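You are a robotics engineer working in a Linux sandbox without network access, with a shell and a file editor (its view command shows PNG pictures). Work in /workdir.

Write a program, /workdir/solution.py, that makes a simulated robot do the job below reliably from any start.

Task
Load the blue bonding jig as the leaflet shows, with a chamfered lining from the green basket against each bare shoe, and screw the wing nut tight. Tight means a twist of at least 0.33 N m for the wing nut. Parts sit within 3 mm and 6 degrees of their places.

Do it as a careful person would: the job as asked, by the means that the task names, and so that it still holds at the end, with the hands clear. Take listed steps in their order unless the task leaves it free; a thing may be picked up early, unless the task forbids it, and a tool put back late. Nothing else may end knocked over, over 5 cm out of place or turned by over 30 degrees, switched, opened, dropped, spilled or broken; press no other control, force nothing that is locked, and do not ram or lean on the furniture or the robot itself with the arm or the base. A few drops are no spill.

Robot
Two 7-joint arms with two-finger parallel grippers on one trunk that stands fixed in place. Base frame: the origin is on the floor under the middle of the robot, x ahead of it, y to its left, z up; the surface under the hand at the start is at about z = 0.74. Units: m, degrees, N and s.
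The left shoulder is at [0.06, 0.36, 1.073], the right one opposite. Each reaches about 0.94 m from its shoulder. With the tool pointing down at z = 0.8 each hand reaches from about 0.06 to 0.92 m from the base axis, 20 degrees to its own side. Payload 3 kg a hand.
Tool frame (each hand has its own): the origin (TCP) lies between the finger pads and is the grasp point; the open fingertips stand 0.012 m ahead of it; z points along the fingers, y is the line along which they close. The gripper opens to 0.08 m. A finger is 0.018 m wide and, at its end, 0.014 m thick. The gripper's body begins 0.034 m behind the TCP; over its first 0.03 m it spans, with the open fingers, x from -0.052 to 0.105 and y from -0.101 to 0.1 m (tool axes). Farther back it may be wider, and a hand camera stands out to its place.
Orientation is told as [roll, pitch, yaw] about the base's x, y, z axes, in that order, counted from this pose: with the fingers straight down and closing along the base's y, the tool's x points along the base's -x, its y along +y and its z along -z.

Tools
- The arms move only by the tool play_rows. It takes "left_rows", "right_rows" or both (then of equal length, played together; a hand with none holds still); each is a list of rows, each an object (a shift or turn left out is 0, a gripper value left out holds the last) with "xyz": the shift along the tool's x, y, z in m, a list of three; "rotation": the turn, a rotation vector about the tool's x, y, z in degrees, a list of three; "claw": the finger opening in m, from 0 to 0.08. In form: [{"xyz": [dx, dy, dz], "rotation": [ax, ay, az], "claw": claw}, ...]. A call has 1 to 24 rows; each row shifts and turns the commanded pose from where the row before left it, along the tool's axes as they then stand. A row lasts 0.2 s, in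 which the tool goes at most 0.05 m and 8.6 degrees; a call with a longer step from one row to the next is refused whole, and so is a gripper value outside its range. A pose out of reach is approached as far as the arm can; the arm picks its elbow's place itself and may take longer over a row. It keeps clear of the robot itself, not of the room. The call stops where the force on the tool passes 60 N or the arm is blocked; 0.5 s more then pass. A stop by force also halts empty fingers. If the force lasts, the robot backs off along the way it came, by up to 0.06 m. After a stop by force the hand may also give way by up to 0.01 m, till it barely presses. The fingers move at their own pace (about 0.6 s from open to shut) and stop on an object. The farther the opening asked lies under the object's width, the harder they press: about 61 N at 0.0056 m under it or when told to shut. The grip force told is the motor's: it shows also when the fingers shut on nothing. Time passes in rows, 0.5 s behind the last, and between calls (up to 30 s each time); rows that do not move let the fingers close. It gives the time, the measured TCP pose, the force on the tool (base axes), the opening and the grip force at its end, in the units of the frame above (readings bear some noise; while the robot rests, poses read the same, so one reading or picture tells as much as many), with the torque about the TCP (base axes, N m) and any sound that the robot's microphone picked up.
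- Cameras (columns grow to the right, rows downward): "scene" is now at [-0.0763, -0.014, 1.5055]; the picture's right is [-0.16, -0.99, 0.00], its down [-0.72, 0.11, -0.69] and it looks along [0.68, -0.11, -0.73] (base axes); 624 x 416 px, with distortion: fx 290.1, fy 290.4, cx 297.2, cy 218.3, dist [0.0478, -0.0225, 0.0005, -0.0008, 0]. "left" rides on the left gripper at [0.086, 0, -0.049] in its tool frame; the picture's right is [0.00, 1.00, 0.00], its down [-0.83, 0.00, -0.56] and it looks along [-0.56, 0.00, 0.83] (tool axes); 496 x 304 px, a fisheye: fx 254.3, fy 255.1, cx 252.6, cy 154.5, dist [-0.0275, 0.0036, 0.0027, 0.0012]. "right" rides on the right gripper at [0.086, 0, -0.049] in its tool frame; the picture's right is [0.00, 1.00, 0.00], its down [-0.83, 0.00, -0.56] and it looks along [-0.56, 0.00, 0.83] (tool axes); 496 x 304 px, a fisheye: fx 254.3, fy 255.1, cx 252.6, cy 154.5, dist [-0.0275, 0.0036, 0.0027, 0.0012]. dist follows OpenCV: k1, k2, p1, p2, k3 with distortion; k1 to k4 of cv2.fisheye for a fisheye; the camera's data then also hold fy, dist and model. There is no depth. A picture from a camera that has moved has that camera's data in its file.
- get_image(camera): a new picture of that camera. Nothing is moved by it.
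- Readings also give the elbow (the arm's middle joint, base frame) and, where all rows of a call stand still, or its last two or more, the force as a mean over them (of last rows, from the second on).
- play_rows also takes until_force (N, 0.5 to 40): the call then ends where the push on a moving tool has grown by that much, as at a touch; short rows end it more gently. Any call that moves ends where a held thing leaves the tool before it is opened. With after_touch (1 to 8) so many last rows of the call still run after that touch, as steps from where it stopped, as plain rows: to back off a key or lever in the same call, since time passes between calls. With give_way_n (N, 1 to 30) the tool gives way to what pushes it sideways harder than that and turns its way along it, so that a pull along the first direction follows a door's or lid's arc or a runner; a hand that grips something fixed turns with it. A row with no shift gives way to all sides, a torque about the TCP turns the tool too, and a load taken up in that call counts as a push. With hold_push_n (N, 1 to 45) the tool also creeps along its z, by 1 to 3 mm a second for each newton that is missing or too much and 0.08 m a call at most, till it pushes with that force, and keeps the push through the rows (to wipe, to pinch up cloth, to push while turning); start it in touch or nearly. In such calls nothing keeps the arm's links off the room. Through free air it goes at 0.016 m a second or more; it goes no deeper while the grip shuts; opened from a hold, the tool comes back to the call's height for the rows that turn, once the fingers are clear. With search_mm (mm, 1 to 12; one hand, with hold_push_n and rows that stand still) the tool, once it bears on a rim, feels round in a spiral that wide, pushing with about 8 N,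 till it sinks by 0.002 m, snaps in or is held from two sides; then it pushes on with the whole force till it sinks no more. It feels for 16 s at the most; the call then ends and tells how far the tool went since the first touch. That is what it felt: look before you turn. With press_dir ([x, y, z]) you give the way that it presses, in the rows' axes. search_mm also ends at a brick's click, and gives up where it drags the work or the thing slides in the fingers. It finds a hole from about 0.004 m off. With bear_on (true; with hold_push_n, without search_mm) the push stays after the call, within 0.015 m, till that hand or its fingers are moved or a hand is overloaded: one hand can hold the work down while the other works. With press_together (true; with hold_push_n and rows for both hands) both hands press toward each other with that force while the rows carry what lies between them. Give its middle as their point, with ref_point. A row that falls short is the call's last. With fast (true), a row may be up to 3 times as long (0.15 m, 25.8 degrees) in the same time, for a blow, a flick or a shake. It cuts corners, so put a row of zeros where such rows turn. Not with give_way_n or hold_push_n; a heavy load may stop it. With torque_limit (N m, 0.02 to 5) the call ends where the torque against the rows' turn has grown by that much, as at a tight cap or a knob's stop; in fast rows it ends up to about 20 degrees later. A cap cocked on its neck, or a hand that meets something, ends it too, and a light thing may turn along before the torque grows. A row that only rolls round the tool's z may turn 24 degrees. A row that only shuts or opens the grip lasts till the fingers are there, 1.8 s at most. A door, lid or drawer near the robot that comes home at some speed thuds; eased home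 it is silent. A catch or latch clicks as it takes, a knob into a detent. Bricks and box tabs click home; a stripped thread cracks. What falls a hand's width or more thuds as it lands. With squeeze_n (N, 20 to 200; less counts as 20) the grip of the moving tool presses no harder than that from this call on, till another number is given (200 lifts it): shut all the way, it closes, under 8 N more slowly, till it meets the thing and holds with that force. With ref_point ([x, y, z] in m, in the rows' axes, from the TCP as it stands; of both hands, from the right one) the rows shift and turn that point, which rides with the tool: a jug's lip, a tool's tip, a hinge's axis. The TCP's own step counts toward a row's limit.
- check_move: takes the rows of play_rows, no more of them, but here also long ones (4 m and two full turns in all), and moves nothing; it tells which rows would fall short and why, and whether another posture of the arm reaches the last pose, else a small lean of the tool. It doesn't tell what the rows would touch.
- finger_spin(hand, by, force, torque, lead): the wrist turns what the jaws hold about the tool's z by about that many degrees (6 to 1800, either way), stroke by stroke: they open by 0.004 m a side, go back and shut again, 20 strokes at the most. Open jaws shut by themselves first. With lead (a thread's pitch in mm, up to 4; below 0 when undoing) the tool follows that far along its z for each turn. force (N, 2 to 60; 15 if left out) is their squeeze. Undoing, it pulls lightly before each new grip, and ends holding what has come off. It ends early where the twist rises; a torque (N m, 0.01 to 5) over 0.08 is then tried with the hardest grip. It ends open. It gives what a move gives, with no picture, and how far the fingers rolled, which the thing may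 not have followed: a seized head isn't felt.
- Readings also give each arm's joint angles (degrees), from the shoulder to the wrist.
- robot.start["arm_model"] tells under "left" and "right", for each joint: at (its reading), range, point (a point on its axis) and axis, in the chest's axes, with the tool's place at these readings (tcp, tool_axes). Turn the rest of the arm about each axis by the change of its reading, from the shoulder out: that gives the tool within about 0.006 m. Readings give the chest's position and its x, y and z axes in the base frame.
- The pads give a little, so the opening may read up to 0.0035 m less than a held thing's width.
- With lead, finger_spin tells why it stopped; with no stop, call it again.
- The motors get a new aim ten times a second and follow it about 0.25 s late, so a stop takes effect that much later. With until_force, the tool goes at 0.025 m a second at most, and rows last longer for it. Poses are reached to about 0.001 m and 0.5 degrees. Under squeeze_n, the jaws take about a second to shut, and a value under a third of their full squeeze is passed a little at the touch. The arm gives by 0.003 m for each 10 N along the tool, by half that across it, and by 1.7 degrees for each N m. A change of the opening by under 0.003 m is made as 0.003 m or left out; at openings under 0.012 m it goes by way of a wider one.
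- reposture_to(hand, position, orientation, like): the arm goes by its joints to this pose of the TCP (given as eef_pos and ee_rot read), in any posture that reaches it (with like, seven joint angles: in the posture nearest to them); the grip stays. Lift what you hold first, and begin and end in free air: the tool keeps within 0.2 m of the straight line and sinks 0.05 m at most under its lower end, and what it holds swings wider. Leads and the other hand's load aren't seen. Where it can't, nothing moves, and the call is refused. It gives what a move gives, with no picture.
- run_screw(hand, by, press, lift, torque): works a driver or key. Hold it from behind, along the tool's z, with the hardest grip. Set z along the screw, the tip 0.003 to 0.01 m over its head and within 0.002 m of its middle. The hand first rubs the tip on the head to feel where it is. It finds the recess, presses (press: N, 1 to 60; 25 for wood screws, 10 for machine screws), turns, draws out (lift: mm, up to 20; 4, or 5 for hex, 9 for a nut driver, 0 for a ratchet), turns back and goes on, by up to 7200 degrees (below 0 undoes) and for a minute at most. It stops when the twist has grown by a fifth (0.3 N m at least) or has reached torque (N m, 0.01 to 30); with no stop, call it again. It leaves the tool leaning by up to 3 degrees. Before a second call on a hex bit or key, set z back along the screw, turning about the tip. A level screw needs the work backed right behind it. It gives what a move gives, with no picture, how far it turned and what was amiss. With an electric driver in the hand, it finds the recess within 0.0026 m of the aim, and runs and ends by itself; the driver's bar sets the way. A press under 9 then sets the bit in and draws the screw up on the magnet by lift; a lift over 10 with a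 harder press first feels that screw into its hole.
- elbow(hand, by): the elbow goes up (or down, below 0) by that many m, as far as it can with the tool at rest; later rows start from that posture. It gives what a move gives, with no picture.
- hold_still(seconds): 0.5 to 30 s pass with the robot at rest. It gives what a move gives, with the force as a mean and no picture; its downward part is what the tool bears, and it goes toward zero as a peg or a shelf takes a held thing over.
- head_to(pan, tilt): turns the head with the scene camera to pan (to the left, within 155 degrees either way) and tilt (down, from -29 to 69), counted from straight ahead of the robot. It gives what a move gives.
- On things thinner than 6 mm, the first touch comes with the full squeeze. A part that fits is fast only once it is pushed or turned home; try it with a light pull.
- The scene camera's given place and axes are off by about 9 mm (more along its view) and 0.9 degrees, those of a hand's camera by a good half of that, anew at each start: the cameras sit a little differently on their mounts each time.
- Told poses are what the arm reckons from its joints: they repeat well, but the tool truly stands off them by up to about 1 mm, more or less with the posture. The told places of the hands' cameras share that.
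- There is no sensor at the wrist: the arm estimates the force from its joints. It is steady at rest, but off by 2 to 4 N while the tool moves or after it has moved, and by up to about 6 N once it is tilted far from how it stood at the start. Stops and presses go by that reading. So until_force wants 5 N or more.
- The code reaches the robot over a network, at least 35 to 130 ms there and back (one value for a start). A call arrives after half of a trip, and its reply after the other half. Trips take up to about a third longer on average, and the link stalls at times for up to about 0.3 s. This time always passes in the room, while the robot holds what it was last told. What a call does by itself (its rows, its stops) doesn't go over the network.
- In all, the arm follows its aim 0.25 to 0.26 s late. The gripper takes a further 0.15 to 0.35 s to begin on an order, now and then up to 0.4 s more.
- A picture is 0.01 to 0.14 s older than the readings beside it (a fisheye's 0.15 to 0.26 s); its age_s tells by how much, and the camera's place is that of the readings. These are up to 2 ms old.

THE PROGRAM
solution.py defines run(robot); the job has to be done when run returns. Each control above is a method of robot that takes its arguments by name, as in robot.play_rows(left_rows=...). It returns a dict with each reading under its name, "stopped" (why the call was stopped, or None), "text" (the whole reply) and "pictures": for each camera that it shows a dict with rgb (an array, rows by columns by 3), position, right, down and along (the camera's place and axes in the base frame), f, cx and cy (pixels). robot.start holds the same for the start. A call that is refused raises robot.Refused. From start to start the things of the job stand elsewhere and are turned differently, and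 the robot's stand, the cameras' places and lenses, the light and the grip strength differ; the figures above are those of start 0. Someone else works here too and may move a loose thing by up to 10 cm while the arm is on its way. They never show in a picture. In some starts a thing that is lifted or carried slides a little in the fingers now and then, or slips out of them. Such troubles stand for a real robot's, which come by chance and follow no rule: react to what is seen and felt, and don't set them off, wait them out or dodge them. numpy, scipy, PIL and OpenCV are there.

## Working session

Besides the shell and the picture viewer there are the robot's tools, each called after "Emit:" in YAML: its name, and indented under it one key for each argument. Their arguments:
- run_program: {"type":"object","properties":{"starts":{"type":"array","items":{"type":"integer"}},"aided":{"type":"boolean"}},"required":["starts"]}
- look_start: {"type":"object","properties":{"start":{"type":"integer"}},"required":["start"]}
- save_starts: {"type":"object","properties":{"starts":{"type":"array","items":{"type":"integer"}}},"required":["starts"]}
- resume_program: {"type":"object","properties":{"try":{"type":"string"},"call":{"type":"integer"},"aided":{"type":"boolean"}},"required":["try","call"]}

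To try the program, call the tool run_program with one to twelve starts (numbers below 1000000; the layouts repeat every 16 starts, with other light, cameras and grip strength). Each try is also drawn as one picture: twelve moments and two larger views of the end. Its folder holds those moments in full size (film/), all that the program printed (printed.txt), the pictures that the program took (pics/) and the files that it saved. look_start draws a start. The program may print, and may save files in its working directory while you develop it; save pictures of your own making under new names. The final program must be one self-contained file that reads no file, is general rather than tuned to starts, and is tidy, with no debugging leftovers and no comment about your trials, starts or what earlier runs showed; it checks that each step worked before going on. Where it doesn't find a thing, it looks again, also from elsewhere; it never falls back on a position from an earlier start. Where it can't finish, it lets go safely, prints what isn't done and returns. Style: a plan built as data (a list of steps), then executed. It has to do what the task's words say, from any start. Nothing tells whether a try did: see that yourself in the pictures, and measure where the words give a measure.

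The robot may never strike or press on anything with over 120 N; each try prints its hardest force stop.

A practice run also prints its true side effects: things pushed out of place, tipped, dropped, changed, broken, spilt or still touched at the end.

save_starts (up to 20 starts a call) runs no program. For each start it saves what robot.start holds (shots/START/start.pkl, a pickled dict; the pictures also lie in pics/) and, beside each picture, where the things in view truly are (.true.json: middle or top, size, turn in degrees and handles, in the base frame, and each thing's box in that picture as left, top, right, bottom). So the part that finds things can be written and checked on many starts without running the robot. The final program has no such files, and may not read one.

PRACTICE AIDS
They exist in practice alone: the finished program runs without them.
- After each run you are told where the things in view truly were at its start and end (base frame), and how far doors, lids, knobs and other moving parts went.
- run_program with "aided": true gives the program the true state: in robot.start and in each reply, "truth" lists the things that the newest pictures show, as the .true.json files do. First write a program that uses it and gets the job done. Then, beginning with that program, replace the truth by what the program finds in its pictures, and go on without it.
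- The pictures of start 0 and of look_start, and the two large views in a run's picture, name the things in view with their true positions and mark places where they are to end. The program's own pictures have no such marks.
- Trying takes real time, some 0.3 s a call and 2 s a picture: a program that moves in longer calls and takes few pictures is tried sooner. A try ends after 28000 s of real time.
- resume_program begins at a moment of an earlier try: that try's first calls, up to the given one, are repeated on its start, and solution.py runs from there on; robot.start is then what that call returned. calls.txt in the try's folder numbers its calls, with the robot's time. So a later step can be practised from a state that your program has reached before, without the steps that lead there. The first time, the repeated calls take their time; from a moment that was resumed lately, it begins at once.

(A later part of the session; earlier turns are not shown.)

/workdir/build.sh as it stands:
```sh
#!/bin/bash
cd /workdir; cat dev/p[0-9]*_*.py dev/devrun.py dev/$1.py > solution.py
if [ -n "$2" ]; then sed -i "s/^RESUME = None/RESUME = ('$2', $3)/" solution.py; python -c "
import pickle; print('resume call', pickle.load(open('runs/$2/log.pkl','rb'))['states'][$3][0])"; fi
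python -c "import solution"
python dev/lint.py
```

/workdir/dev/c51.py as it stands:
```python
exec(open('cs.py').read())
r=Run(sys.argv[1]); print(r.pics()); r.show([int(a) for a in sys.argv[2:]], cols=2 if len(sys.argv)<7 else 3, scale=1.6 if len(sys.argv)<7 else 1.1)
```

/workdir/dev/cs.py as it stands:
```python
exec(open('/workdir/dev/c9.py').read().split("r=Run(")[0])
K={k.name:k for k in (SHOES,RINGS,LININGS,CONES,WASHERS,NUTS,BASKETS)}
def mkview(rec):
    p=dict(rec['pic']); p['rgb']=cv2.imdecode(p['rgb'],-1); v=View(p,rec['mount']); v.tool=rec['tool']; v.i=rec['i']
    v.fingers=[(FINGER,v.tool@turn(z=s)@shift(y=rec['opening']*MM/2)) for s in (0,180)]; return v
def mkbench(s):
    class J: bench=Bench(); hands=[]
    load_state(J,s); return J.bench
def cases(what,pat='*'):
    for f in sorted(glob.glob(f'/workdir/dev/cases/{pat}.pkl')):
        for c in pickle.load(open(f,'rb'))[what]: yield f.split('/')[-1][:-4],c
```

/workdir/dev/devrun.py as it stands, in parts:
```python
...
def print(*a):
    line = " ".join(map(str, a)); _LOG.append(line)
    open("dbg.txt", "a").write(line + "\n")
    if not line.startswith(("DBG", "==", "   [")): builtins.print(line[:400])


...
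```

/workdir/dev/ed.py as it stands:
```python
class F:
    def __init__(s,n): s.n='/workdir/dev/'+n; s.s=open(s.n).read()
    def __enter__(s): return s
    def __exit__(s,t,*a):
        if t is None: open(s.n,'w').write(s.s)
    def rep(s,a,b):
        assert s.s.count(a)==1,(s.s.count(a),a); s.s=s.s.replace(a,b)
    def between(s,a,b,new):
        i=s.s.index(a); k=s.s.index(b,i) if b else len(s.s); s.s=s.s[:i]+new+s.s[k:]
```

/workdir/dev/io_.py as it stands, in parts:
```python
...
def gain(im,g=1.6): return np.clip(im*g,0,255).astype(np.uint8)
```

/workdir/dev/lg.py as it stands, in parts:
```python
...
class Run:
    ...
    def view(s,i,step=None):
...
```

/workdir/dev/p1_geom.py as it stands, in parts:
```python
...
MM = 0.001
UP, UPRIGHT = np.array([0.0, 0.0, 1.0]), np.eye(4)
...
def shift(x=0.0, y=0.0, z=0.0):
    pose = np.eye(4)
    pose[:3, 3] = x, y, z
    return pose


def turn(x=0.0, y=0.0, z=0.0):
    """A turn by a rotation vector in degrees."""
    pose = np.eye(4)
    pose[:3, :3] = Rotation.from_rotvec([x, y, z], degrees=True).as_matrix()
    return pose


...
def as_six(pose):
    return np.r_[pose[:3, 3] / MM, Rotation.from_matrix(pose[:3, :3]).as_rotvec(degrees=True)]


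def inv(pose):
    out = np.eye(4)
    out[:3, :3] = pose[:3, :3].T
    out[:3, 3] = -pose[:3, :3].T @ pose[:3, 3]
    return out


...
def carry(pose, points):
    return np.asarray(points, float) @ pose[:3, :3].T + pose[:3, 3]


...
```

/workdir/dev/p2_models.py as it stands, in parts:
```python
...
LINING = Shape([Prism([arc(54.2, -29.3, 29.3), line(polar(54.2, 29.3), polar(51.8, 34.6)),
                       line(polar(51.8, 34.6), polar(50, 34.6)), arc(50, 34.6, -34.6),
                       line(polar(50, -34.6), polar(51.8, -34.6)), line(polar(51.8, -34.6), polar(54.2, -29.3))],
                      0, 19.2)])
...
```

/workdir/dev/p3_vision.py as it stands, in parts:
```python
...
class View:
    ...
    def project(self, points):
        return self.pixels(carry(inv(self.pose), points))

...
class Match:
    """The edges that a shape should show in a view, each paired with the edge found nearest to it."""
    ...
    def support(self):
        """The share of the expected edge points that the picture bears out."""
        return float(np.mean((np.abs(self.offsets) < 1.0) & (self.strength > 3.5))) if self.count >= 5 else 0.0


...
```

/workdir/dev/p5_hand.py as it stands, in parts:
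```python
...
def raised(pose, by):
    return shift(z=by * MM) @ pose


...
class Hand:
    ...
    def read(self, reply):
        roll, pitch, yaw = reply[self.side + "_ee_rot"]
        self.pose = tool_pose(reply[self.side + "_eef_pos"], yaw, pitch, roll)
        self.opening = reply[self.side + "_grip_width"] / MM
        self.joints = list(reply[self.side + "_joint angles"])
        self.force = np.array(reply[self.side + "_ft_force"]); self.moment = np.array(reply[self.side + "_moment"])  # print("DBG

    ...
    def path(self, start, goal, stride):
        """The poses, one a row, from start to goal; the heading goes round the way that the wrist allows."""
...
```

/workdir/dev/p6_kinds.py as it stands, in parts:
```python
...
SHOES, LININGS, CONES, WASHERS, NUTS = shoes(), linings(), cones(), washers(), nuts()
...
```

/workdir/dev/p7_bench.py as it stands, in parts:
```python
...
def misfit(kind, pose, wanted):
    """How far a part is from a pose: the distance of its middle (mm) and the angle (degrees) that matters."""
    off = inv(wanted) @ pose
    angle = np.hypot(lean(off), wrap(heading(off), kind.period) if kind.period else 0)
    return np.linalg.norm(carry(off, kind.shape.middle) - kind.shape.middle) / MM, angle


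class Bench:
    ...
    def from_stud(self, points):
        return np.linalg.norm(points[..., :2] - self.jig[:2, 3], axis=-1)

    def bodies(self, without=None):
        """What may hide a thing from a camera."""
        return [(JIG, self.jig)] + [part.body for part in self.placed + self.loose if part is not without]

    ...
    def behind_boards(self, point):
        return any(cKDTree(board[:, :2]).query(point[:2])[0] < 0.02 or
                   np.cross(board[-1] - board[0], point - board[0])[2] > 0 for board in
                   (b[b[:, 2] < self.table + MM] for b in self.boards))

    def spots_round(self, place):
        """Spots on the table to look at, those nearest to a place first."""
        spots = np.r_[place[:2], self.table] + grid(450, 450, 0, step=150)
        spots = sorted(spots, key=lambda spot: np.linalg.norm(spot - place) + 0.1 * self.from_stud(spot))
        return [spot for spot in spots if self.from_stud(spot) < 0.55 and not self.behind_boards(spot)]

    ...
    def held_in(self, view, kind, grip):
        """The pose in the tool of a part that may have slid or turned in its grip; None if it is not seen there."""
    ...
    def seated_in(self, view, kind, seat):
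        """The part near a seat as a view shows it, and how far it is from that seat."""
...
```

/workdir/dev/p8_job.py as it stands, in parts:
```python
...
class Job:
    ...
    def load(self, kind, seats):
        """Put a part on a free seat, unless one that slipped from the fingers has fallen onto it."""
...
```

```bash
cd /workdir/dev && cat > e51.py <<'EOF'
from ed import F
with F('p7_bench.py') as f:
    f.between("    def behind_boards(", "    def spots_round(", '''    def behind_boards(self, point):
        """Whether a point lies at a leaflet's foot or beyond its line, as seen from the jig before it."""
        for start, *_, end in (board[board[:, 2] < self.table + MM] for board in self.boards):
            back = np.cross(UP, end - start) / np.linalg.norm(end - start)
            if self.from_stud((start + end) / 2) < 0.6 and (self.jig[:3, 3] - start) @ back < -0.15:
                if (point - start) @ back > -0.02:
                    return True
        return False

''')
EOF
python e51.py; cd ..; ./build.sh t3; cd dev; cat > c53.py <<'E'
exec(open('cs.py').read())
import os
for d in sorted(glob.glob('/workdir/runs/0[2-9]*')):
    if not os.path.exists(d+'/log.pkl') or d[14:17] not in '028 030 039 043 046': continue
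    L=pickle.load(open(d+'/log.pkl','rb')); st=L['states']
    if 2 not in st: continue
    b=mkbench(st[2][1]); s=[]
    for x in b.boards:
        y=x[x[:,2]<b.table+MM]; a,e=y[0],y[-1]; back=np.cross(UP,e-a)/np.linalg.norm(e-a)
        s.append((round(b.from_stud((a+e)/2),2),round((b.jig[:3,3]-a)@back,2),round(np.linalg.norm(e-a),2)))
    print(d[14:],len(b.spots_round(b.jig[:3,3])),' '.join('%.2f/%.2f/%.2f'%t for t in sorted(s)))
E
python c53.py; sed -n '/== step 6/,/== step 11/p' ../runs/046_start69/dbg.txt | grep -v picture | cut -c1-150
```

```text
unused {'WING'}
028_start21 33 0.26/-0.26/0.58 0.70/-0.29/0.55 0.86/-0.31/0.50
028_start23 34 0.26/-0.25/0.54 0.64/-0.27/0.41
028_start24 34 0.25/-0.25/0.54 0.61/-0.27/0.37
028_start26 32 0.21/-0.21/0.53 0.59/-0.57/0.20 0.65/-0.27/0.37
028_start31 34 0.25/-0.24/0.53 0.69/-0.21/0.40
028_start32 35 0.25/-0.25/0.54 0.62/-0.26/0.37
028_start33 30 0.22/-0.22/0.25 0.33/-0.30/0.50
028_start34 33 0.25/-0.22/0.56 0.62/-0.28/0.41
028_start35 33 0.27/-0.26/0.44 0.63/-0.28/0.41
028_start36 35 0.27/-0.27/0.58 0.63/-0.28/0.40
028_start37 33 0.26/-0.26/0.56 0.62/-0.28/0.41
028_start38 34 0.25/-0.25/0.55 0.64/-0.27/0.38
030_start39 35 0.27/-0.26/0.54 0.64/-0.28/0.38
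030_start40 34 0.25/-0.25/0.50 0.65/-0.28/0.38
030_start41 33 0.26/-0.26/0.55 0.63/-0.28/0.41
030_start42 32 0.22/-0.22/0.47 0.66/-0.26/0.37
030_start43 33 0.23/-0.22/0.52 0.61/-0.27/0.36
030_start44 36 0.25/-0.24/0.48 0.63/-0.26/0.38
030_start45 36 0.27/-0.26/0.54 0.59/-0.58/0.20 0.64/-0.27/0.38
030_start46 33 0.26/-0.23/0.56 0.63/-0.27/0.41
030_start47 34 0.25/-0.24/0.55 0.67/-0.28/0.40
030_start48 36 0.27/-0.26/0.55 0.65/-0.27/0.37
039_start49 31 0.22/-0.22/0.55 0.64/-0.27/0.35
039_start50 33 0.26/-0.23/0.58 0.64/-0.29/0.41 0.87/-0.29/0.52
039_start51 33 0.26/-0.25/0.48 0.63/-0.26/0.42
039_start52 34 0.26/-0.26/0.56 0.67/-0.27/0.55
039_start53 33 0.28/-0.28/0.28
039_start54 34 0.26/-0.25/0.54 0.65/-0.28/0.38
039_start55 35 0.27/-0.26/0.54 0.65/-0.26/0.38
039_start56 34 0.25/-0.25/0.55 0.68/-0.27/0.42
039_start57 33 0.27/-0.27/0.56 0.63/-0.29/0.40
039_start58 32 0.21/-0.21/0.55 0.64/-0.27/0.38
039_start59 32 0.23/-0.21/0.47 0.62/-0.27/0.36
039_start60 36 0.26/-0.26/0.49 0.65/-0.28/0.38
043_start53 34 0.28/-0.28/0.28
043_start61 36 0.26/-0.25/0.54 0.63/-0.27/0.37
043_start62 33 0.23/-0.23/0.35 0.63/-0.28/0.41
043_start63 34 0.25/-0.25/0.55 0.62/-0.30/0.25
043_start64 36 0.26/-0.25/0.55 0.64/-0.27/0.40
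043_start65 26 0.22/-0.20/0.47 0.49/-0.40/0.35 0.64/-0.26/0.40
043_start66 33 0.27/-0.24/0.58 0.65/-0.29/0.41
043_start67 32 0.29/-0.28/0.42 0.40/-0.32/0.60 0.72/-0.72/0.72
046_start68 35 0.27/-0.27/0.56 0.64/-0.25/0.40
046_start69 34 0.27/-0.27/0.58 0.65/-0.29/0.42
046_start70 34 0.26/-0.25/0.54 0.64/-0.28/0.38
046_start71 35 0.26/-0.25/0.54 0.63/-0.27/0.37
046_start72 32 0.26/-0.26/0.24 0.36/-0.30/0.53
046_start73 35 0.47/-0.27/0.34
046_start74 33 0.22/-0.22/0.55 0.64/-0.28/0.40
046_start75 33 0.23/-0.21/0.53 0.63/-0.27/0.37
046_start76 36 0.26/-0.25/0.53 0.67/-0.28/0.37 0.68/0.47/0.52
046_start77 36 0.27/-0.26/0.55 0.63/-0.28/0.32
== step 6 stand the first lining between a shoe and the ring call 93 cpu 31
DBG survey [0.56 0.19 0.75] [('spreader cone', 1.78), ('washer', 2.02), ('wing nut', 1.83), ('lining', 2.04), ('lining', 1.95), ('lining', 1.9)]
DBG choose right [ 47.94 -19.37  11.63] 22 lean 0 0 6 6
DBG again lining 1.95 [ 0.7  -0.28 -0.04 -0.    0.    5.  ]
DBG close 0.78 377 [-0.33 -0.    0.06  0.   -0.    0.4 ]
DBG grasp off [-1.14  0.15 -0.33 -0.12 -0.2   0.22] 0.0
DBG width 3.9
DBG held 0.7 296 [-0.34  0.13  0.13 -0.09  0.32 -0.16]
DBG held 0.73 279 [-1.35 -0.12  1.84 -0.28  1.22 -0.45]
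DBG held 0.66 286 [-0.3  -0.43  1.25 -0.39  3.42  1.53]
DBG held 0.56 289 [-0.17 -0.76  1.21  0.31  4.07  2.63]
DBG held 0.66 285 [-0.43 -0.41  1.49 -0.47  3.57  1.42]
DBG held 0.71 292 [-1.08 -0.34  3.96 -0.79  1.42 -3.29]
DBG held 0.71 295 [-1.62 -0.52  4.89 -1.22  1.81 -3.55]
DBG held 0.69 277 [-2.08 -0.81  0.24 -0.81  4.95  6.37]
DBG held 0.73 283 [-2.42 -0.3  -1.11 -0.44  2.08  5.33]
DBG held 0.67 276 [ 1.76 -0.89  5.53 -0.67  2.43 -7.22]
DBG held 0.65 281 [ 3.45 -0.99  5.25 -0.01  3.25 -8.15]
DBG line up [ 0.39  0.34 -0.72  0.03 -0.03 -0.17] [-0.28 -0.31 -0.03 -0.24  0.42 -0.6 ]
DBG lowered 11.440625 11.46941175687921 [ 0.6 -2.2  0.8]
DBG seated lining 0.72 [ 0.74  2.54  3.22 -1.01 -0.65 -1.76] 4.02491341541748 2.126024367595476
DBG seated lining 0.88 [ 1.42 -1.8   1.53 -0.55 -0.31 -0.6 ] 3.150109199506732 0.8690146185238063
== step 7 stand the second lining between a shoe and the ring call 119 cpu 42
DBG choose right [51.7   0.   11.63] 22 lean 0 0 15 6
DBG again lining 2.02 [-0.25  0.33 -0.07  0.    0.   -0.32]
DBG close 0.94 366 [ 0.24  0.19 -0.13  0.    0.    0.04]
DBG grasp off [ 0.05  0.04 -0.37  0.33  0.32 -0.37] 0.0
DBG width 3.9
DBG held 0.92 234 [-0.61  0.04 -0.18 -0.26  1.43  0.28]
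DBG held 0.96 235 [-1.33 -0.03  0.75 -0.33  2.06  0.14]
DBG line up [-0.67  0.3  -0.25  0.03  0.12 -0.15] [-0.5  -0.11 -0.04 -0.16  1.43  0.35]
DBG lowered 10.003125 10.3690182033479 [ 1.6 -3.3 -0.2]
DBG seated lining 0.94 [-0.51  0.74 -0.12  0.2  -0.21 -0.99] 0.5718043078251602 1.0327468997972094
== step 8 stand the third lining between a shoe and the ring call 139 cpu 50
DBG choose right [51.7   0.   11.63] 22 lean 0 0 15 6
DBG again lining 1.89 [ 0.57 -0.8  -0.05 -0.   -0.   -0.19]
DBG close 0.91 340 [ 0.06  0.52 -0.04 -0.   -0.   -0.36]
DBG grasp off [-0.06 -0.1   0.47 -0.11  0.31  0.02] 0.0
DBG width 3.9
DBG held 0.88 224 [-0.13 -0.08 -0.17  0.55  0.33  0.5 ]
DBG held 0.87 224 [-0.53 -0.08  0.12  0.73  0.17  0.56]
DBG line up [ 0.03 -0.12 -0.09  0.05  0.08 -0.02] [-0.38 -0.27 -0.04  0.45  0.03  0.59]
DBG lowered 10.003125 10.850893047197662 [ 0.5 -1.1  1.3]
DBG seated lining 0.95 [-0.64 -0.09  0.55 -0.23  0.66  0.37] 0.590778575371522 0.7915299794754466
== step 9 put the spreader cone on the stud call 157 cpu 54
DBG choose right [ 0.   0.  18.5] 44 lean 0 0 0 0
DBG again spreader cone 1.56 [ 0.13  0.25 -0.23 -0.    0.    0.  ]
DBG close 0.89 588 [-0.01  0.24 -0.21 -0.    0.   -0.  ]
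DBG grasp off [ 0.66  0.11  0.21  0.4  -0.1   0.  ] 0.0
DBG width 29.4
DBG held 0.91 476 [-0.6  -0.    0.21 -0.45  0.3   0.  ]
DBG held 0.91 477 [-0.77  0.    0.33 -0.45  0.19  0.  ]
DBG line up [-0.23  0.76  0.52 -0.03 -0.01 -0.07] [-0.11 -0.12  0.   -0.45  0.3  -0.15]
DBG lowered 0.3 -0.24752508372472004 [-0.7 -0.8 -0.9]
DBG seated spreader cone 0.85 [ 0.12 -0.37  0.53  0.26  0.2   0.  ] 0.7008011179437528 0.32639972710297205
== step 10 put the washer on the cone call 176 cpu 55
DBG choose right [ 0.  0. -4.] 44 lean 0 0 0 0
DBG again washer 1.77 [-0.94  2.56 -0.09 -0.   -0.   -0.  ]
DBG close 0.96 246 [-0.18 -1.22 -0.77 -0.   -0.   -0.  ]
DBG grasp off [-0.27  0.45  0.37  0.1   0.1  -0.  ] 0.0
DBG width 28.799999999999997
DBG held 0.85 207 [-0.25  0.06 -0.13 -0.02  0.03 -0.  ]
DBG held 0.86 205 [-1.88  0.03  0.82  0.05 -0.99 -0.02]
DBG line up [ 0.08 -0.12 -0.19 -0.14  0.1   0.02] [-0.82  0.49  0.   -0.02  0.33  0.13]
DBG lowered 5.3625 6.196593978691545 [ 1.2 -0.8  1.5]
DBG seated washer 0.9 [-0.3  -0.22 -0.44 -0.15 -0.31 -0.  ] 0.5818747129559593 0.3443725840984687
== step 11 start the wing nut on its thread call 194 cpu 57
```

```bash
cd /workdir/dev && cat p2_models.py; python c51.py 046_start69 108 111 117 119 | cut -c1-400
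```

```text
# ---------------------------------------------------------------- the things of the job

PLATE, PLATE_THICK, STUD_HEIGHT, SHOE_HEIGHT = 74.0, 13.0, 51.2, 19.5
STATIONS = (60.0, 180.0, 300.0)
PIN_CIRCLE, BUSH_ANGLE, HOLE_ANGLE = 38.25, -40.0, 30.0

JIG = Shape(
    [block((-PLATE, PLATE), (-PLATE, PLATE), (-PLATE_THICK, 0)), peg(4.9, STUD_HEIGHT, 1.2, 3.9)]
    + [peg(3.77, 16.1, 3.0, 2.5, polar(PIN_CIRCLE, a + BUSH_ANGLE)) for a in STATIONS]
    + [peg(3.7, 12.3, 2.5, 2.5, polar(PIN_CIRCLE, a + HOLE_ANGLE)) for a in STATIONS]
    + [Prism(sector(49.7, 54.1, 22.8), 0, 4.8, place=turn(z=a - 60)) for a in STATIONS]
    + [Prism(sector(49.8, 53.1, 21.3), 4.8, 8.0, place=turn(z=a - 60)) for a in STATIONS]
    + [Lathe([(0, 0), (5.2, 0), (5.2, 3.2), (0, 3.2)], shift(x, y)) for x in (-65, 65) for y in (-65, 65)])
BUSH, HOLE = polar(PIN_CIRCLE, BUSH_ANGLE), polar(PIN_CIRCLE, HOLE_ANGLE)
SHOE = Shape([Prism(sector(26.0, 48.6, 51.5), 0, SHOE_HEIGHT, [[arc(4.25, centre=BUSH)], [arc(4.42, centre=HOLE)]])],
             [at_height(arc(6.06, centre=BUSH), SHOE_HEIGHT)])
RING = Shape([Lathe([(54.7, 0), (60.4, 0), (60.4, 13.5), (55.1, 13.5)])])
LINING = Shape([Prism([arc(54.2, -29.3, 29.3), line(polar(54.2, 29.3), polar(51.8, 34.6)),
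                       line(polar(51.8, 34.6), polar(50, 34.6)), arc(50, 34.6, -34.6),
                       line(polar(50, -34.6), polar(51.8, -34.6)), line(polar(51.8, -34.6), polar(54.2, -29.3))],
                      0, 19.2)])
CONE = Shape([Lathe([(5.4, 0), (19.8, 0), (25.0, 13.0), (28.7, 13.0), (28.7, 16.0), (14.9, 17.0), (14.9, 25.9),
                     (5.4, 25.9)])])
WASHER = Shape([Lathe([(5.4, 0), (14.9, 0), (14.9, 3.5), (5.4, 3.5)])])
WING = polygon([(9, 1.4), (17, 4.1), (24.3, 13), (24.3, 19), (21.5, 22.2), (16.6, 22.2), (9, 11)])
NUT = Shape([Lathe([(5.2, 0), (10.3, 0), (10.3, 10.3), (5.2, 10.3)])]
            + [Prism(WING, -1.9, 1.9, place=turn(z=a) @ turn(x=90)) for a in (0, 180)])
REST = Shape([block((-21.6, 21.6), (-21.8, 21.8), (0, 3.2)), block((-21.6, 21.6), (-7.2, 7.2), (3.2, 11.5))])
BASKET = Shape([Prism(rounded(145.7, 98.9, 35), 71, 75, [rounded(140, 93.2, 29)])])

FINGER = Shape([Prism(polygon([(-0.4, 10.4), (-0.4, -4.8), (7.65, -4.8), (18.3, -21.6), (12.1, -21.6), (12.1, -36),
                               (25.9, -36), (25.9, -20.85), (13.8, -3.0), (13.8, 10.4)]), -8.45, 8.45,
                      place=turn(z=90) @ turn(x=90))],
               [along((x, 8.9, -4.8), (x, 8.9, 10.4)) for x in (-8.45, 8.45)])
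[3, 5, 7, 9, 11, 13, 15, 17, 19, 21, 28, 36, 38, 40, 46, 52, 54, 56, 58, 66, 74, 76, 78, 85, 93, 95, 98, 100, 109, 117, 119, 122, 124, 131, 139, 141, 143, 149, 157, 159, 161, 169, 176, 178, 180, 188, 194, 196, 198, 206, 214, 216, 218, 220, 222, 231, 241, 296]Traceback (most recent call last):
  File "/workdir/dev/c51.py", line 2, in <module>
    r=Run(sys.argv[1]); print(r.pics()); r.show([int(a) for a in sys.argv[2:]], cols=2 if len(sys.argv)<7 else 3, scale=1.6 if len(sys.argv)<7 else 1.1)
                                         ~~~~~~^^^^^^^^^^^^^^^^^^^^^^^^^^^^^^^^^^^^^^^^^^^^^^^^^^^^^^^^^^^^^^^^^^^^^^^^^^^^^^^^^^^^^^^^^^^^^^^^^^^^^^^^^
  File "/workdir/dev/lg.py", line 27, in show
    p=list(unstrip(s.log[i][2])['pictures'].values())[0]['rgb'][:,:,::-1]
      ~~~~~~~~~~~~~~~~~~~~~~~~~~~~~~~~~~~~~~~~~~~~~~~^^^
IndexError: list index out of range
```

```bash
cd /workdir/dev && sed -i 's/print(r.pics()); //' c51.py; python c51.py 046_start69 109 117 119 296
```

```text
(no output)
```

View /workdir/v/a.png

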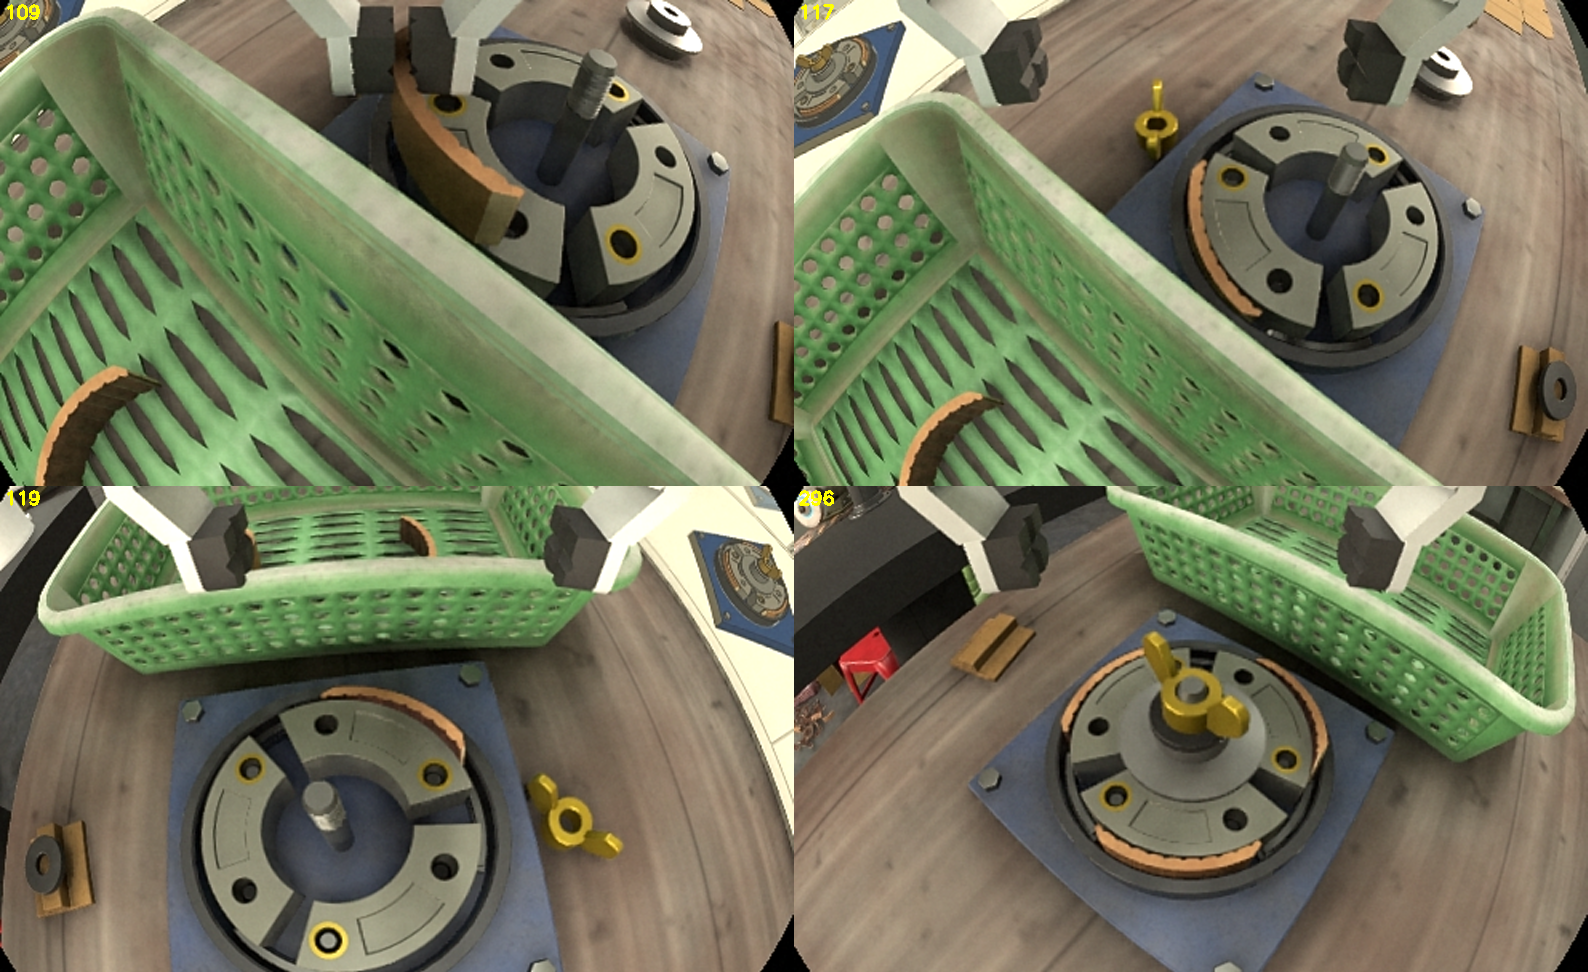

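```bash
cd /workdir/dev && cat c9.py | head -20; sed -n '/^class Match/,$p' p3_vision.py
```

```text
from lg import *
import builtins
_p=builtins.print
def print(*a,**k):
    if not (a and str(a[0]).startswith('DBG')): _p(*a,**k)
import dv; dv.print=print
r=Run('020_start21'); j=r.job(8); b=j.bench
part=b.known(LININGS)[0]; seats=b.free_seats(LININGS,ROUND_THE_JIG)
t=time.time(); w=j.choose(LININGS,[part],seats,LININGS.pitches); print(time.time()-t,w.grip, w.hand.side, j.release(w.grip,part,w.seat@inv(w.held)))
for y in (-36,-24,-12,0,12,24,36):
    row=[]
    for x in (0,40,60,70,80,90,100):
        part.pose=b.basket.pose@shift(x=x*MM,y=y*MM,z=3.6*MM)@turn(z=5)@shift(x=-.052)
        t=time.time(); w=j.choose(LININGS,[part],seats,LININGS.pitches)
        row.append('   --    ' if w is None else '%3d/%2d/%2d'%(np.degrees(np.arctan2(w.grip.place[1],w.grip.place[0])),w.grip.place[2],w.grip.opening))
    print(y,row,round(time.time()-t,1))
class Match:
    """The edges that a shape should show in a view, each paired with the edge found nearest to it."""
    PITCH = 0.5

    def __init__(self, view, camera, shape, pose, others, reach):
        self.view = view
        to_camera = inv(camera) @ pose
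        points, tangents, curve = shape.edges(inv(to_camera)[:3, 3])
        pixels = view.pixels(carry(to_camera, points))
        keep = view.shows(pixels)
        keep[keep] = in_sight(carry(pose, points[keep]), camera[:3, 3], [(shape, pose), *others])
        self.points, self.tangents, self.curve, pixels = points[keep], tangents[keep], curve[keep], pixels[keep]
        self.count = len(pixels)
        if self.count < 5:
            self.normals, self.targets = np.zeros((self.count, 2)), pixels
            self.weights = self.strength = self.offsets = np.zeros(self.count)
            return
        run = view.pixels(carry(to_camera, self.points + self.tangents * EDGE_STEP * MM)) - pixels
        length = np.linalg.norm(run, axis=1) + 1e-9
        self.normals = np.c_[-run[:, 1], run[:, 0]] / length[:, None]
        self.offsets, self.strength = self.search(pixels, reach)
        self.targets = pixels + self.normals * self.offsets[:, None]
        self.weights = np.clip((self.strength - 1.5) / 6, 0, 1) * np.sqrt(np.minimum(length, 2.0) / 2)
        self.weights *= np.where(self.crowded(pixels), 0.25, 1.0)

    def search(self, pixels, reach):
        """Across each edge point: the offset and strength of the best change of colour."""
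        steps = np.arange(-reach - 1.5, reach + 1.6, self.PITCH)
        probes = pixels[:, None] + self.normals[:, None] * steps[:, None]
        profiles = self.view.sample(probes)
        breaks = np.flatnonzero((np.diff(self.curve) != 0) | (np.linalg.norm(np.diff(pixels, axis=0), axis=1) > 6))
        profiles = np.vstack([uniform_filter1d(p, 5, 0, mode="nearest") for p in np.split(profiles, breaks + 1)])
        change = np.linalg.norm(profiles[:, 4:] + profiles[:, 3:-1] - profiles[:, 1:-3] - profiles[:, :-4], axis=2) / 3
        steps = steps[3:-3]
        left, mid, right = change[:, :-2], change[:, 1:-1], change[:, 2:]
        peaks = np.where((mid >= left) & (mid >= right) & self.view.shows(probes[:, 3:-3]), mid, 0)
        best = np.arange(len(pixels)), np.argmax(np.minimum(peaks, 25) * np.exp(-(steps / reach) ** 2), 1)
        fine = 0.5 * (left[best] - right[best]) / np.minimum(left[best] - 2 * mid[best] + right[best], -1e-6)
        return steps[best[1]] + np.clip(fine, -1, 1) * self.PITCH, peaks[best]

    def crowded(self, pixels):
        """Edge points that have another edge running close beside them."""
        a, b = cKDTree(pixels).query_pairs(2.5, output_type="ndarray").T
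        beside = (self.curve[a] != self.curve[b]) & (np.abs(np.sum(self.normals[a] * self.normals[b], 1)) > 0.7)
        flags = np.zeros(len(pixels), bool)
        flags[a[beside]] = flags[b[beside]] = True
        return flags

    def errors(self, camera, pose):
        pixels = self.view.pixels(carry(inv(camera) @ pose, self.points))
        return np.sum((pixels - self.targets) * self.normals, 1)

    def support(self):
        """The share of the expected edge points that the picture bears out."""
        return float(np.mean((np.abs(self.offsets) < 1.0) & (self.strength > 3.5))) if self.count >= 5 else 0.0


def fit_edges(sightings, spread, reaches):
    """Find the unknowns x (0 expected, spread each) that lay the models' edges on the pictures'.

    sightings(x) lists (view, camera pose, shape, pose, other bodies). Returns x and the last matches.
    """
    spread = np.array(spread, float)
    x = np.zeros(len(spread))
    for reach in reaches:
        matches = [Match(*sighting, reach) for sighting in sightings(x)]
        for _ in range(3):
            errors = lambda y: np.concatenate([m.errors(s[1], s[3]) for m, s in zip(matches, sightings(y))])
            now = errors(x)
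            slopes = np.stack([errors(x + 0.01 * step) - now for step in np.eye(len(x))], 1) / 0.01
            weights = np.concatenate([m.weights for m in matches]) ** 2 / (1 + (now / (0.3 * reach)) ** 2) ** 2
            normal = slopes.T @ (slopes * weights[:, None]) + np.diag(spread ** -2)
            x = x - np.linalg.solve(normal, slopes.T @ (weights * now) + x / spread ** 2)
    return x, [Match(*sighting, 2.0) for sighting in sightings(x)]


def edge_field(rgb, blur, faint=2.5):
    """Per pixel the edge's doubled direction as a vector: long at a clear edge, short at a faint one."""
    smooth = cv2.GaussianBlur(rgb, (0, 0), 0.8)
    gx, gy = (cv2.Sobel(smooth, cv2.CV_32F, *order, scale=0.125) for order in ((1, 0), (0, 1)))
    field = np.dstack([(gx * gx - gy * gy).sum(2), 2 * (gx * gy).sum(2)])
    return cv2.GaussianBlur(field / ((gx * gx + gy * gy).sum(2) + faint ** 2)[..., None], (0, 0), blur)


def doubled_normal(run):
    """The doubled direction, as in edge_field, of edges that run along these picture vectors."""
    angle = 2 * np.arctan2(run[..., 0], -run[..., 1])
    return np.stack([np.cos(angle), np.sin(angle)], -1)


def expected_edges(view, shape, pose, others, most=200):
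    """Some points on the edges that a view should show of a shape, and their doubled directions there."""
    eye = view.pose[:3, 3]
    points, tangents, _ = shape.edges(carry(inv(pose), eye))
    points, tangents = carry(pose, points[::2]), tangents[::2] @ pose[:3, :3].T
    keep = in_sight(points, eye, [(shape, pose), *others]) & view.shows(view.project(points))
    keep = np.flatnonzero(keep)[::1 + keep.sum() // most]
    return points[keep], doubled_normal(view.project(points[keep] + tangents[keep] * MM) - view.project(points[keep]))


def best_shift(views, shape, poses, shifts, others=(), blur=1.0):
    """Try each pose at each shift (base frame); return the best score and pose."""
    best = -1.0, poses[0]
    for pose in poses:
        scores, count = np.zeros(len(shifts)), 0
        for view in views:
            points, wanted = expected_edges(view, shape, pose, [*others, *view.fingers])
            if len(points) >= 8:
                found = view.sample(view.project(points + shifts[:, None]), view.edges(blur), cv2.INTER_LINEAR)
                scores, count = scores + np.einsum("spk,pk->s", found, wanted), count + len(points)
        if count and scores.max() / count > best[0]:
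            best = scores.max() / count, shift(*shifts[scores.argmax()]) @ pose
    return best


def best_turn(views, shape, pose, steps, shifts, others):
    """For each of the steps (degrees), turn and shift a pose the way that fits best."""
    for step in steps:
        poses = [pose @ about(shape.middle, turn(*step * axis)) for axis in (np.zeros(3), *np.eye(3), *-np.eye(3))]
        pose = best_shift(views, shape, poses, shifts, others)[1]
    return pose


def grid(*spans, step=1.0):
    """All shifts (m) within these spans (mm) along x, y and z."""
    return np.array(list(itertools.product(*(np.arange(-s, s + step / 2, step) for s in spans)))) * MM
```

```bash
cd /workdir/dev && cat dv.py | head -30; sed -n '/^def refine(/,/^def spot_jig/p' p4_find.py p3_vision.py; grep -n "def refine" -A8 p*.py | head -30; cat >> cs.py <<'E'
def overlay(v,bodies,others=(),scale=4,pad=25):
    im=cv2.resize(gain(v.rgb.astype(np.uint8)[:,:,::-1],1.2),None,fx=scale,fy=scale,interpolation=cv2.INTER_CUBIC); P=[]
    for (shape,pose),c in zip(bodies,((0,255,0),(255,0,255),(255,255,0))):
        m=Match(v,v.pose,shape,pose,[*others,*v.fingers],2.0); px=v.project(carry(pose,m.points)); P.append(px)
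        for q in px: cv2.circle(im,tuple(((q+0.5)*scale).astype(int)),1,c,-1)
    P=np.vstack(P); c=(P.min(0)+P.max(0))/2; h=max(np.ptp(P,axis=0))/2+pad
    im=cv2.getRectSubPix(im,(int(2*h*scale),)*2,tuple(c*scale))
    return cv2.resize(im,(520,520))[::-1,::-1]
E
cat > c54.py <<'E'
exec(open('cs.py').read())
r=Run('046_start69'); b=r.job(6).bench; seat=r.job(7).bench.placed[-1].pose
g=[g for g in LININGS.grips if np.allclose(as_six(g.pose@shift(z=0.012))[:3],[47.94,-19.37,11.63],atol=.02) and g.opening==22]
v=r.view(109,7)
g=min(g,key=lambda g: sum(misfit(LININGS,v.tool@inv(g.pose),raised(seat,28))))
h=v.tool@b.held_in(v,LININGS,g)
for a in np.arange(-8,8.1,1): print(a, round(Match(v,v.pose,LINING,h@turn(z=a),b.bodies()+v.fingers,2.0).support(),2),end='; ')
ims=[overlay(v,[(LINING,h)])]
for i in (117,119):
    v=r.view(i,7); p,_=b.seated_in(v,LININGS,seat); ims.append(overlay(v,[p.body],b.bodies()))
cv2.imwrite('/workdir/v/a.png',np.hstack(ims))
E
python c54.py
```

```text
import sys,json,glob,time,pickle,os
for f in sorted(glob.glob('/workdir/dev/p[0-9]*_*.py')): exec(compile(open(f).read(),f,'exec'))
from io_ import load,gain
from mont import mont
def draw(view,matches,scale=4,pad=12,g=1.4,dots=True):
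    px=np.vstack([m.targets for m in matches if m.count]) 
    lo=np.maximum(px.min(0)-pad,0).astype(int); hi=np.minimum(px.max(0)+pad,view.rgb.shape[1::-1]).astype(int)
    im=gain(view.rgb[lo[1]:hi[1],lo[0]:hi[0],::-1],g); im=cv2.resize(im,None,fx=scale,fy=scale,interpolation=cv2.INTER_CUBIC)
    for m in matches:
        for t,n,o,w in zip(m.targets,m.normals,m.offsets,m.weights):
            p=(t-n*o-lo+0.5)*scale-0.5
            cv2.circle(im,tuple(np.round(p*8).astype(int)),5,(0,255,0) if abs(o)<0.6 and w>0.05 else (0,0,255),-1,cv2.LINE_AA,3)
    return im[::-1,::-1].copy()
def sheet(ims,out,width=1900):
    rows=[[]];w=0
    for im in ims:
        if w+im.shape[1]>width and rows[-1]: rows.append([]); w=0
        rows[-1].append(im); w+=im.shape[1]
    W=max(sum(i.shape[1] for i in r) for r in rows); H=sum(max(i.shape[0] for i in r) for r in rows)
    c=np.zeros((H,W,3),np.uint8); y=0
    for r in rows:
        x=0
        for i in r: c[y:y+i.shape[0],x:x+i.shape[1]]=i; x+=i.shape[1]
        y+=max(i.shape[0] for i in r)
    cv2.imwrite(out,c)
np.set_printoptions(precision=2,suppress=True,linewidth=170)
def refine(view, shape, pose, others, spread, reaches=(3, 2, 1.5)):
    pose, (match,) = refine_in_all([view], shape, pose, others, spread, reaches)
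    return pose, match


def spot_jig(view, guess, others, quarters):
p4_find.py:188:def refine_in_all(views, shape, pose, others, spread, reaches):
p4_find.py-189-    """Fit one thing in several views; spread is its freedom in the base's axes. Returns its pose and the matches."""
p4_find.py-190-    middle = carry(pose, shape.middle)
p4_find.py-191-    moved = lambda x: about(middle, nudge(x)) @ pose
p4_find.py-192-    x, matches = fit_edges(lambda x: [(view, view.pose, shape, moved(x), [*others, *view.fingers]) for view in views],
p4_find.py-193-                           spread, reaches)
p4_find.py-194-    return moved(x), matches
p4_find.py-195-
p4_find.py-196-
p4_find.py:197:def refine(view, shape, pose, others, spread, reaches=(3, 2, 1.5)):
p4_find.py-198-    pose, (match,) = refine_in_all([view], shape, pose, others, spread, reaches)
p4_find.py-199-    return pose, match
p4_find.py-200-
p4_find.py-201-
p4_find.py-202-def spot_jig(view, guess, others, quarters):
p4_find.py-203-    """The support for the jig's pose as one view has it, and that pose."""
p4_find.py-204-    found = []
p4_find.py-205-    for quarter in quarters:
-8.0 0.64; -7.0 0.62; -6.0 0.64; -5.0 0.72; -4.0 0.93; -3.0 0.66; -2.0 0.71; -1.0 0.68; 0.0 0.7; 1.0 0.67; 2.0 0.67; 3.0 0.68; 4.0 0.68; 5.0 0.73; 6.0 0.69; 7.0 0.68; 8.0 0.66; 
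```

View /workdir/v/a.png

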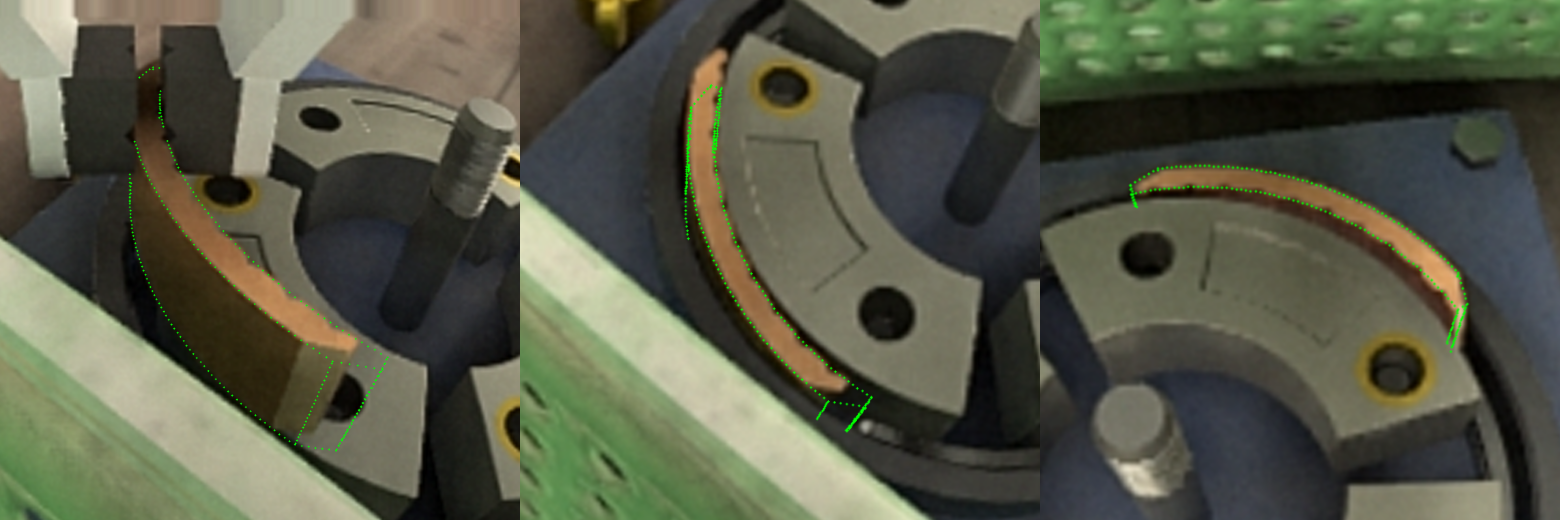

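```bash
cd /workdir && python - <<'E'
import glob,re,numpy as np
D={}
for f in sorted(glob.glob('runs/0[2-4]*/dbg.txt')):
    if f[5:8] not in '028 030 039 043 046': continue
    for l in open(f):
        m=re.match(r'DBG seated (.*) ([\d.]+) \[(.*)\] (\S+) (\S+)',l)
        if m: D.setdefault(m[1],[]).append((float(m[2]),float(m[4]),float(m[5]),f[5:16],m[3]))
np.set_printoptions(precision=2,suppress=True)
for k,v in D.items():
    a=np.array([x[:3] for x in v]); print(k,len(v),'q',np.percentile(a[:,0],[0,2,10,50]),'d',np.percentile(a[:,1],[50,90,98,100]),'ang',np.percentile(a[:,2],[50,90,98,100]))
    for x in v:
        if x[1]>2 or x[2]>3: print('    ',x[3],x[0],round(x[1],1),round(x[2],1),x[4])
E
```

```text
shoe 149 q [0.79 0.81 0.86 0.92] d [1.06 1.35 1.58 1.67] ang [0.79 1.26 1.53 1.66]
clamp ring 48 q [0.68 0.74 0.82 0.85] d [0.65 1.1  1.44 1.64] ang [0.34 0.62 0.81 1.23]
lining 150 q [0.67 0.8  0.83 0.89] d [1.24 2.64 6.33 8.23] ang [0.88 1.73 2.26 2.57]
     028_start31 0.85 2.3 0.4 -1.48  1.32 -0.96  0.3   0.13  0.15
     028_start33 0.88 2.4 1.7 -0.03  0.1   1.38  0.88 -0.97  1.12
     028_start33 0.9 2.9 0.4 -2.32 -1.36 -0.8  -0.2   0.39 -0.01
     028_start34 0.93 2.2 0.5 -1.86 -0.99 -0.54 -0.19  0.49  0.12
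     028_start35 0.88 2.3 1.1 -1.91 -0.54 -0.29 -0.47  0.15 -0.98
     028_start37 0.95 2.0 0.7 -1.08 -1.13 -1.81 -0.06 -0.34  0.6 
     028_start37 0.94 2.5 1.0 -2.11 -0.5  -0.61 -0.16 -0.01 -0.95
     028_start37 0.92 2.6 1.2 -1.01 -0.81  2.14 -0.67  0.27 -0.97
     028_start38 0.86 8.2 1.2 -2.03 -3.03  6.66 -0.57 -0.46 -0.91
     030_start39 0.9 2.2 0.8 -1.82 -1.05  0.13  0.14  0.69 -0.28
     030_start41 0.94 2.8 1.0 -0.49  1.7  -1.25  0.38  0.19  0.95
     030_start48 0.96 2.2 1.0 -1.21  2.08 -0.45 -0.18  0.69 -0.64
     030_start48 0.83 2.6 2.3 -0.19  0.28  2.24 -1.17 -0.14 -1.93
     039_start49 0.87 6.3 2.0 -0.96  2.81  5.26  1.87 -0.23  0.67
     039_start51 0.94 4.0 1.7 -1.69  1.13  4.03  1.31  0.84  0.64
     039_start51 0.95 2.4 1.5 -1.72 -0.18  2.73  0.42  1.12  0.89
     039_start52 0.88 2.2 0.6 -0.77  2.12 -0.94  0.47  0.13 -0.31
     039_start53 0.85 2.0 1.0 -1.18  0.9  -0.57  0.44 -0.32  0.88
     039_start54 0.88 2.0 1.0 -1.7  -0.21  1.01  0.23  0.02  0.95
     039_start54 0.83 2.5 1.0 -1.5   0.17  1.7   0.71 -0.12  0.72
     039_start55 0.89 2.1 1.3 -1.35  0.15  2.11  0.64  0.77  0.88
     039_start56 0.88 2.3 0.1 -2.26  0.08  0.    0.13  0.04  0.04
     039_start56 0.9 2.5 1.0 -1.61  1.09 -0.48  0.32  0.69  0.71
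     039_start57 0.91 2.3 0.6 -1.07  1.61 -1.23  0.6  -0.1   0.18
     039_start57 0.93 2.4 1.2  0.04 -1.42  1.95 -0.92  0.46 -0.67
     039_start58 0.88 2.2 0.8 -2.04 -0.42  0.12 -0.13  0.33 -0.67
     043_start53 0.95 2.7 0.8 -2.02 -1.88 -0.42 -0.28  0.67  0.27
     043_start61 0.86 3.2 0.7 -2.15  1.32  2.27  0.2   0.03 -0.68
     043_start64 0.67 3.3 1.8 -2.29 -0.93  1.29 -1.48 -0.71 -0.8 
     043_start64 0.84 7.1 2.1 -1.79 -2.04  6.23 -1.6   0.05 -1.3 
     043_start65 0.8 2.8 1.0 -1.85  0.93  2.69  0.59  0.73 -0.29
     043_start66 0.97 2.1 1.0 -1.56 -0.24 -0.94 -0.45  0.1  -0.87
     043_start67 0.96 2.4 0.5 -2.   -1.27 -0.97 -0.4  -0.26  0.15
     046_start68 0.96 2.8 0.5 -2.   -1.79 -0.51 -0.09  0.5  -0.07
     046_start69 0.72 4.0 2.1  0.74  2.54  3.22 -1.01 -0.65 -1.76
     046_start69 0.88 3.2 0.9  1.42 -1.8   1.53 -0.55 -0.31 -0.6 
     046_start71 0.82 2.7 0.9 -2.46 -1.38 -0.55 -0.43  0.6   0.56
     046_start72 0.97 2.3 0.8 -2.11 -1.42 -0.49 -0.35  0.39  0.66
     046_start74 0.96 2.3 1.1 -1.8  -1.56 -0.63 -0.22  0.75  0.8 
     046_start74 0.83 6.4 2.3 -0.34  1.97  4.48  1.44 -1.59  0.95
spreader cone 48 q [0.62 0.68 0.73 0.83] d [0.73 1.02 1.18 1.28] ang [0.39 0.63 0.86 1.38]
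washer 46 q [0.81 0.81 0.82 0.88] d [0.65 1.03 1.16 1.88] ang [0.49 0.86 0.94 0.98]
wing nut 44 q [0.69 0.73 0.75 0.81] d [0.64 0.9  1.05 1.13] ang [1.07 1.75 2.11 2.14]
```

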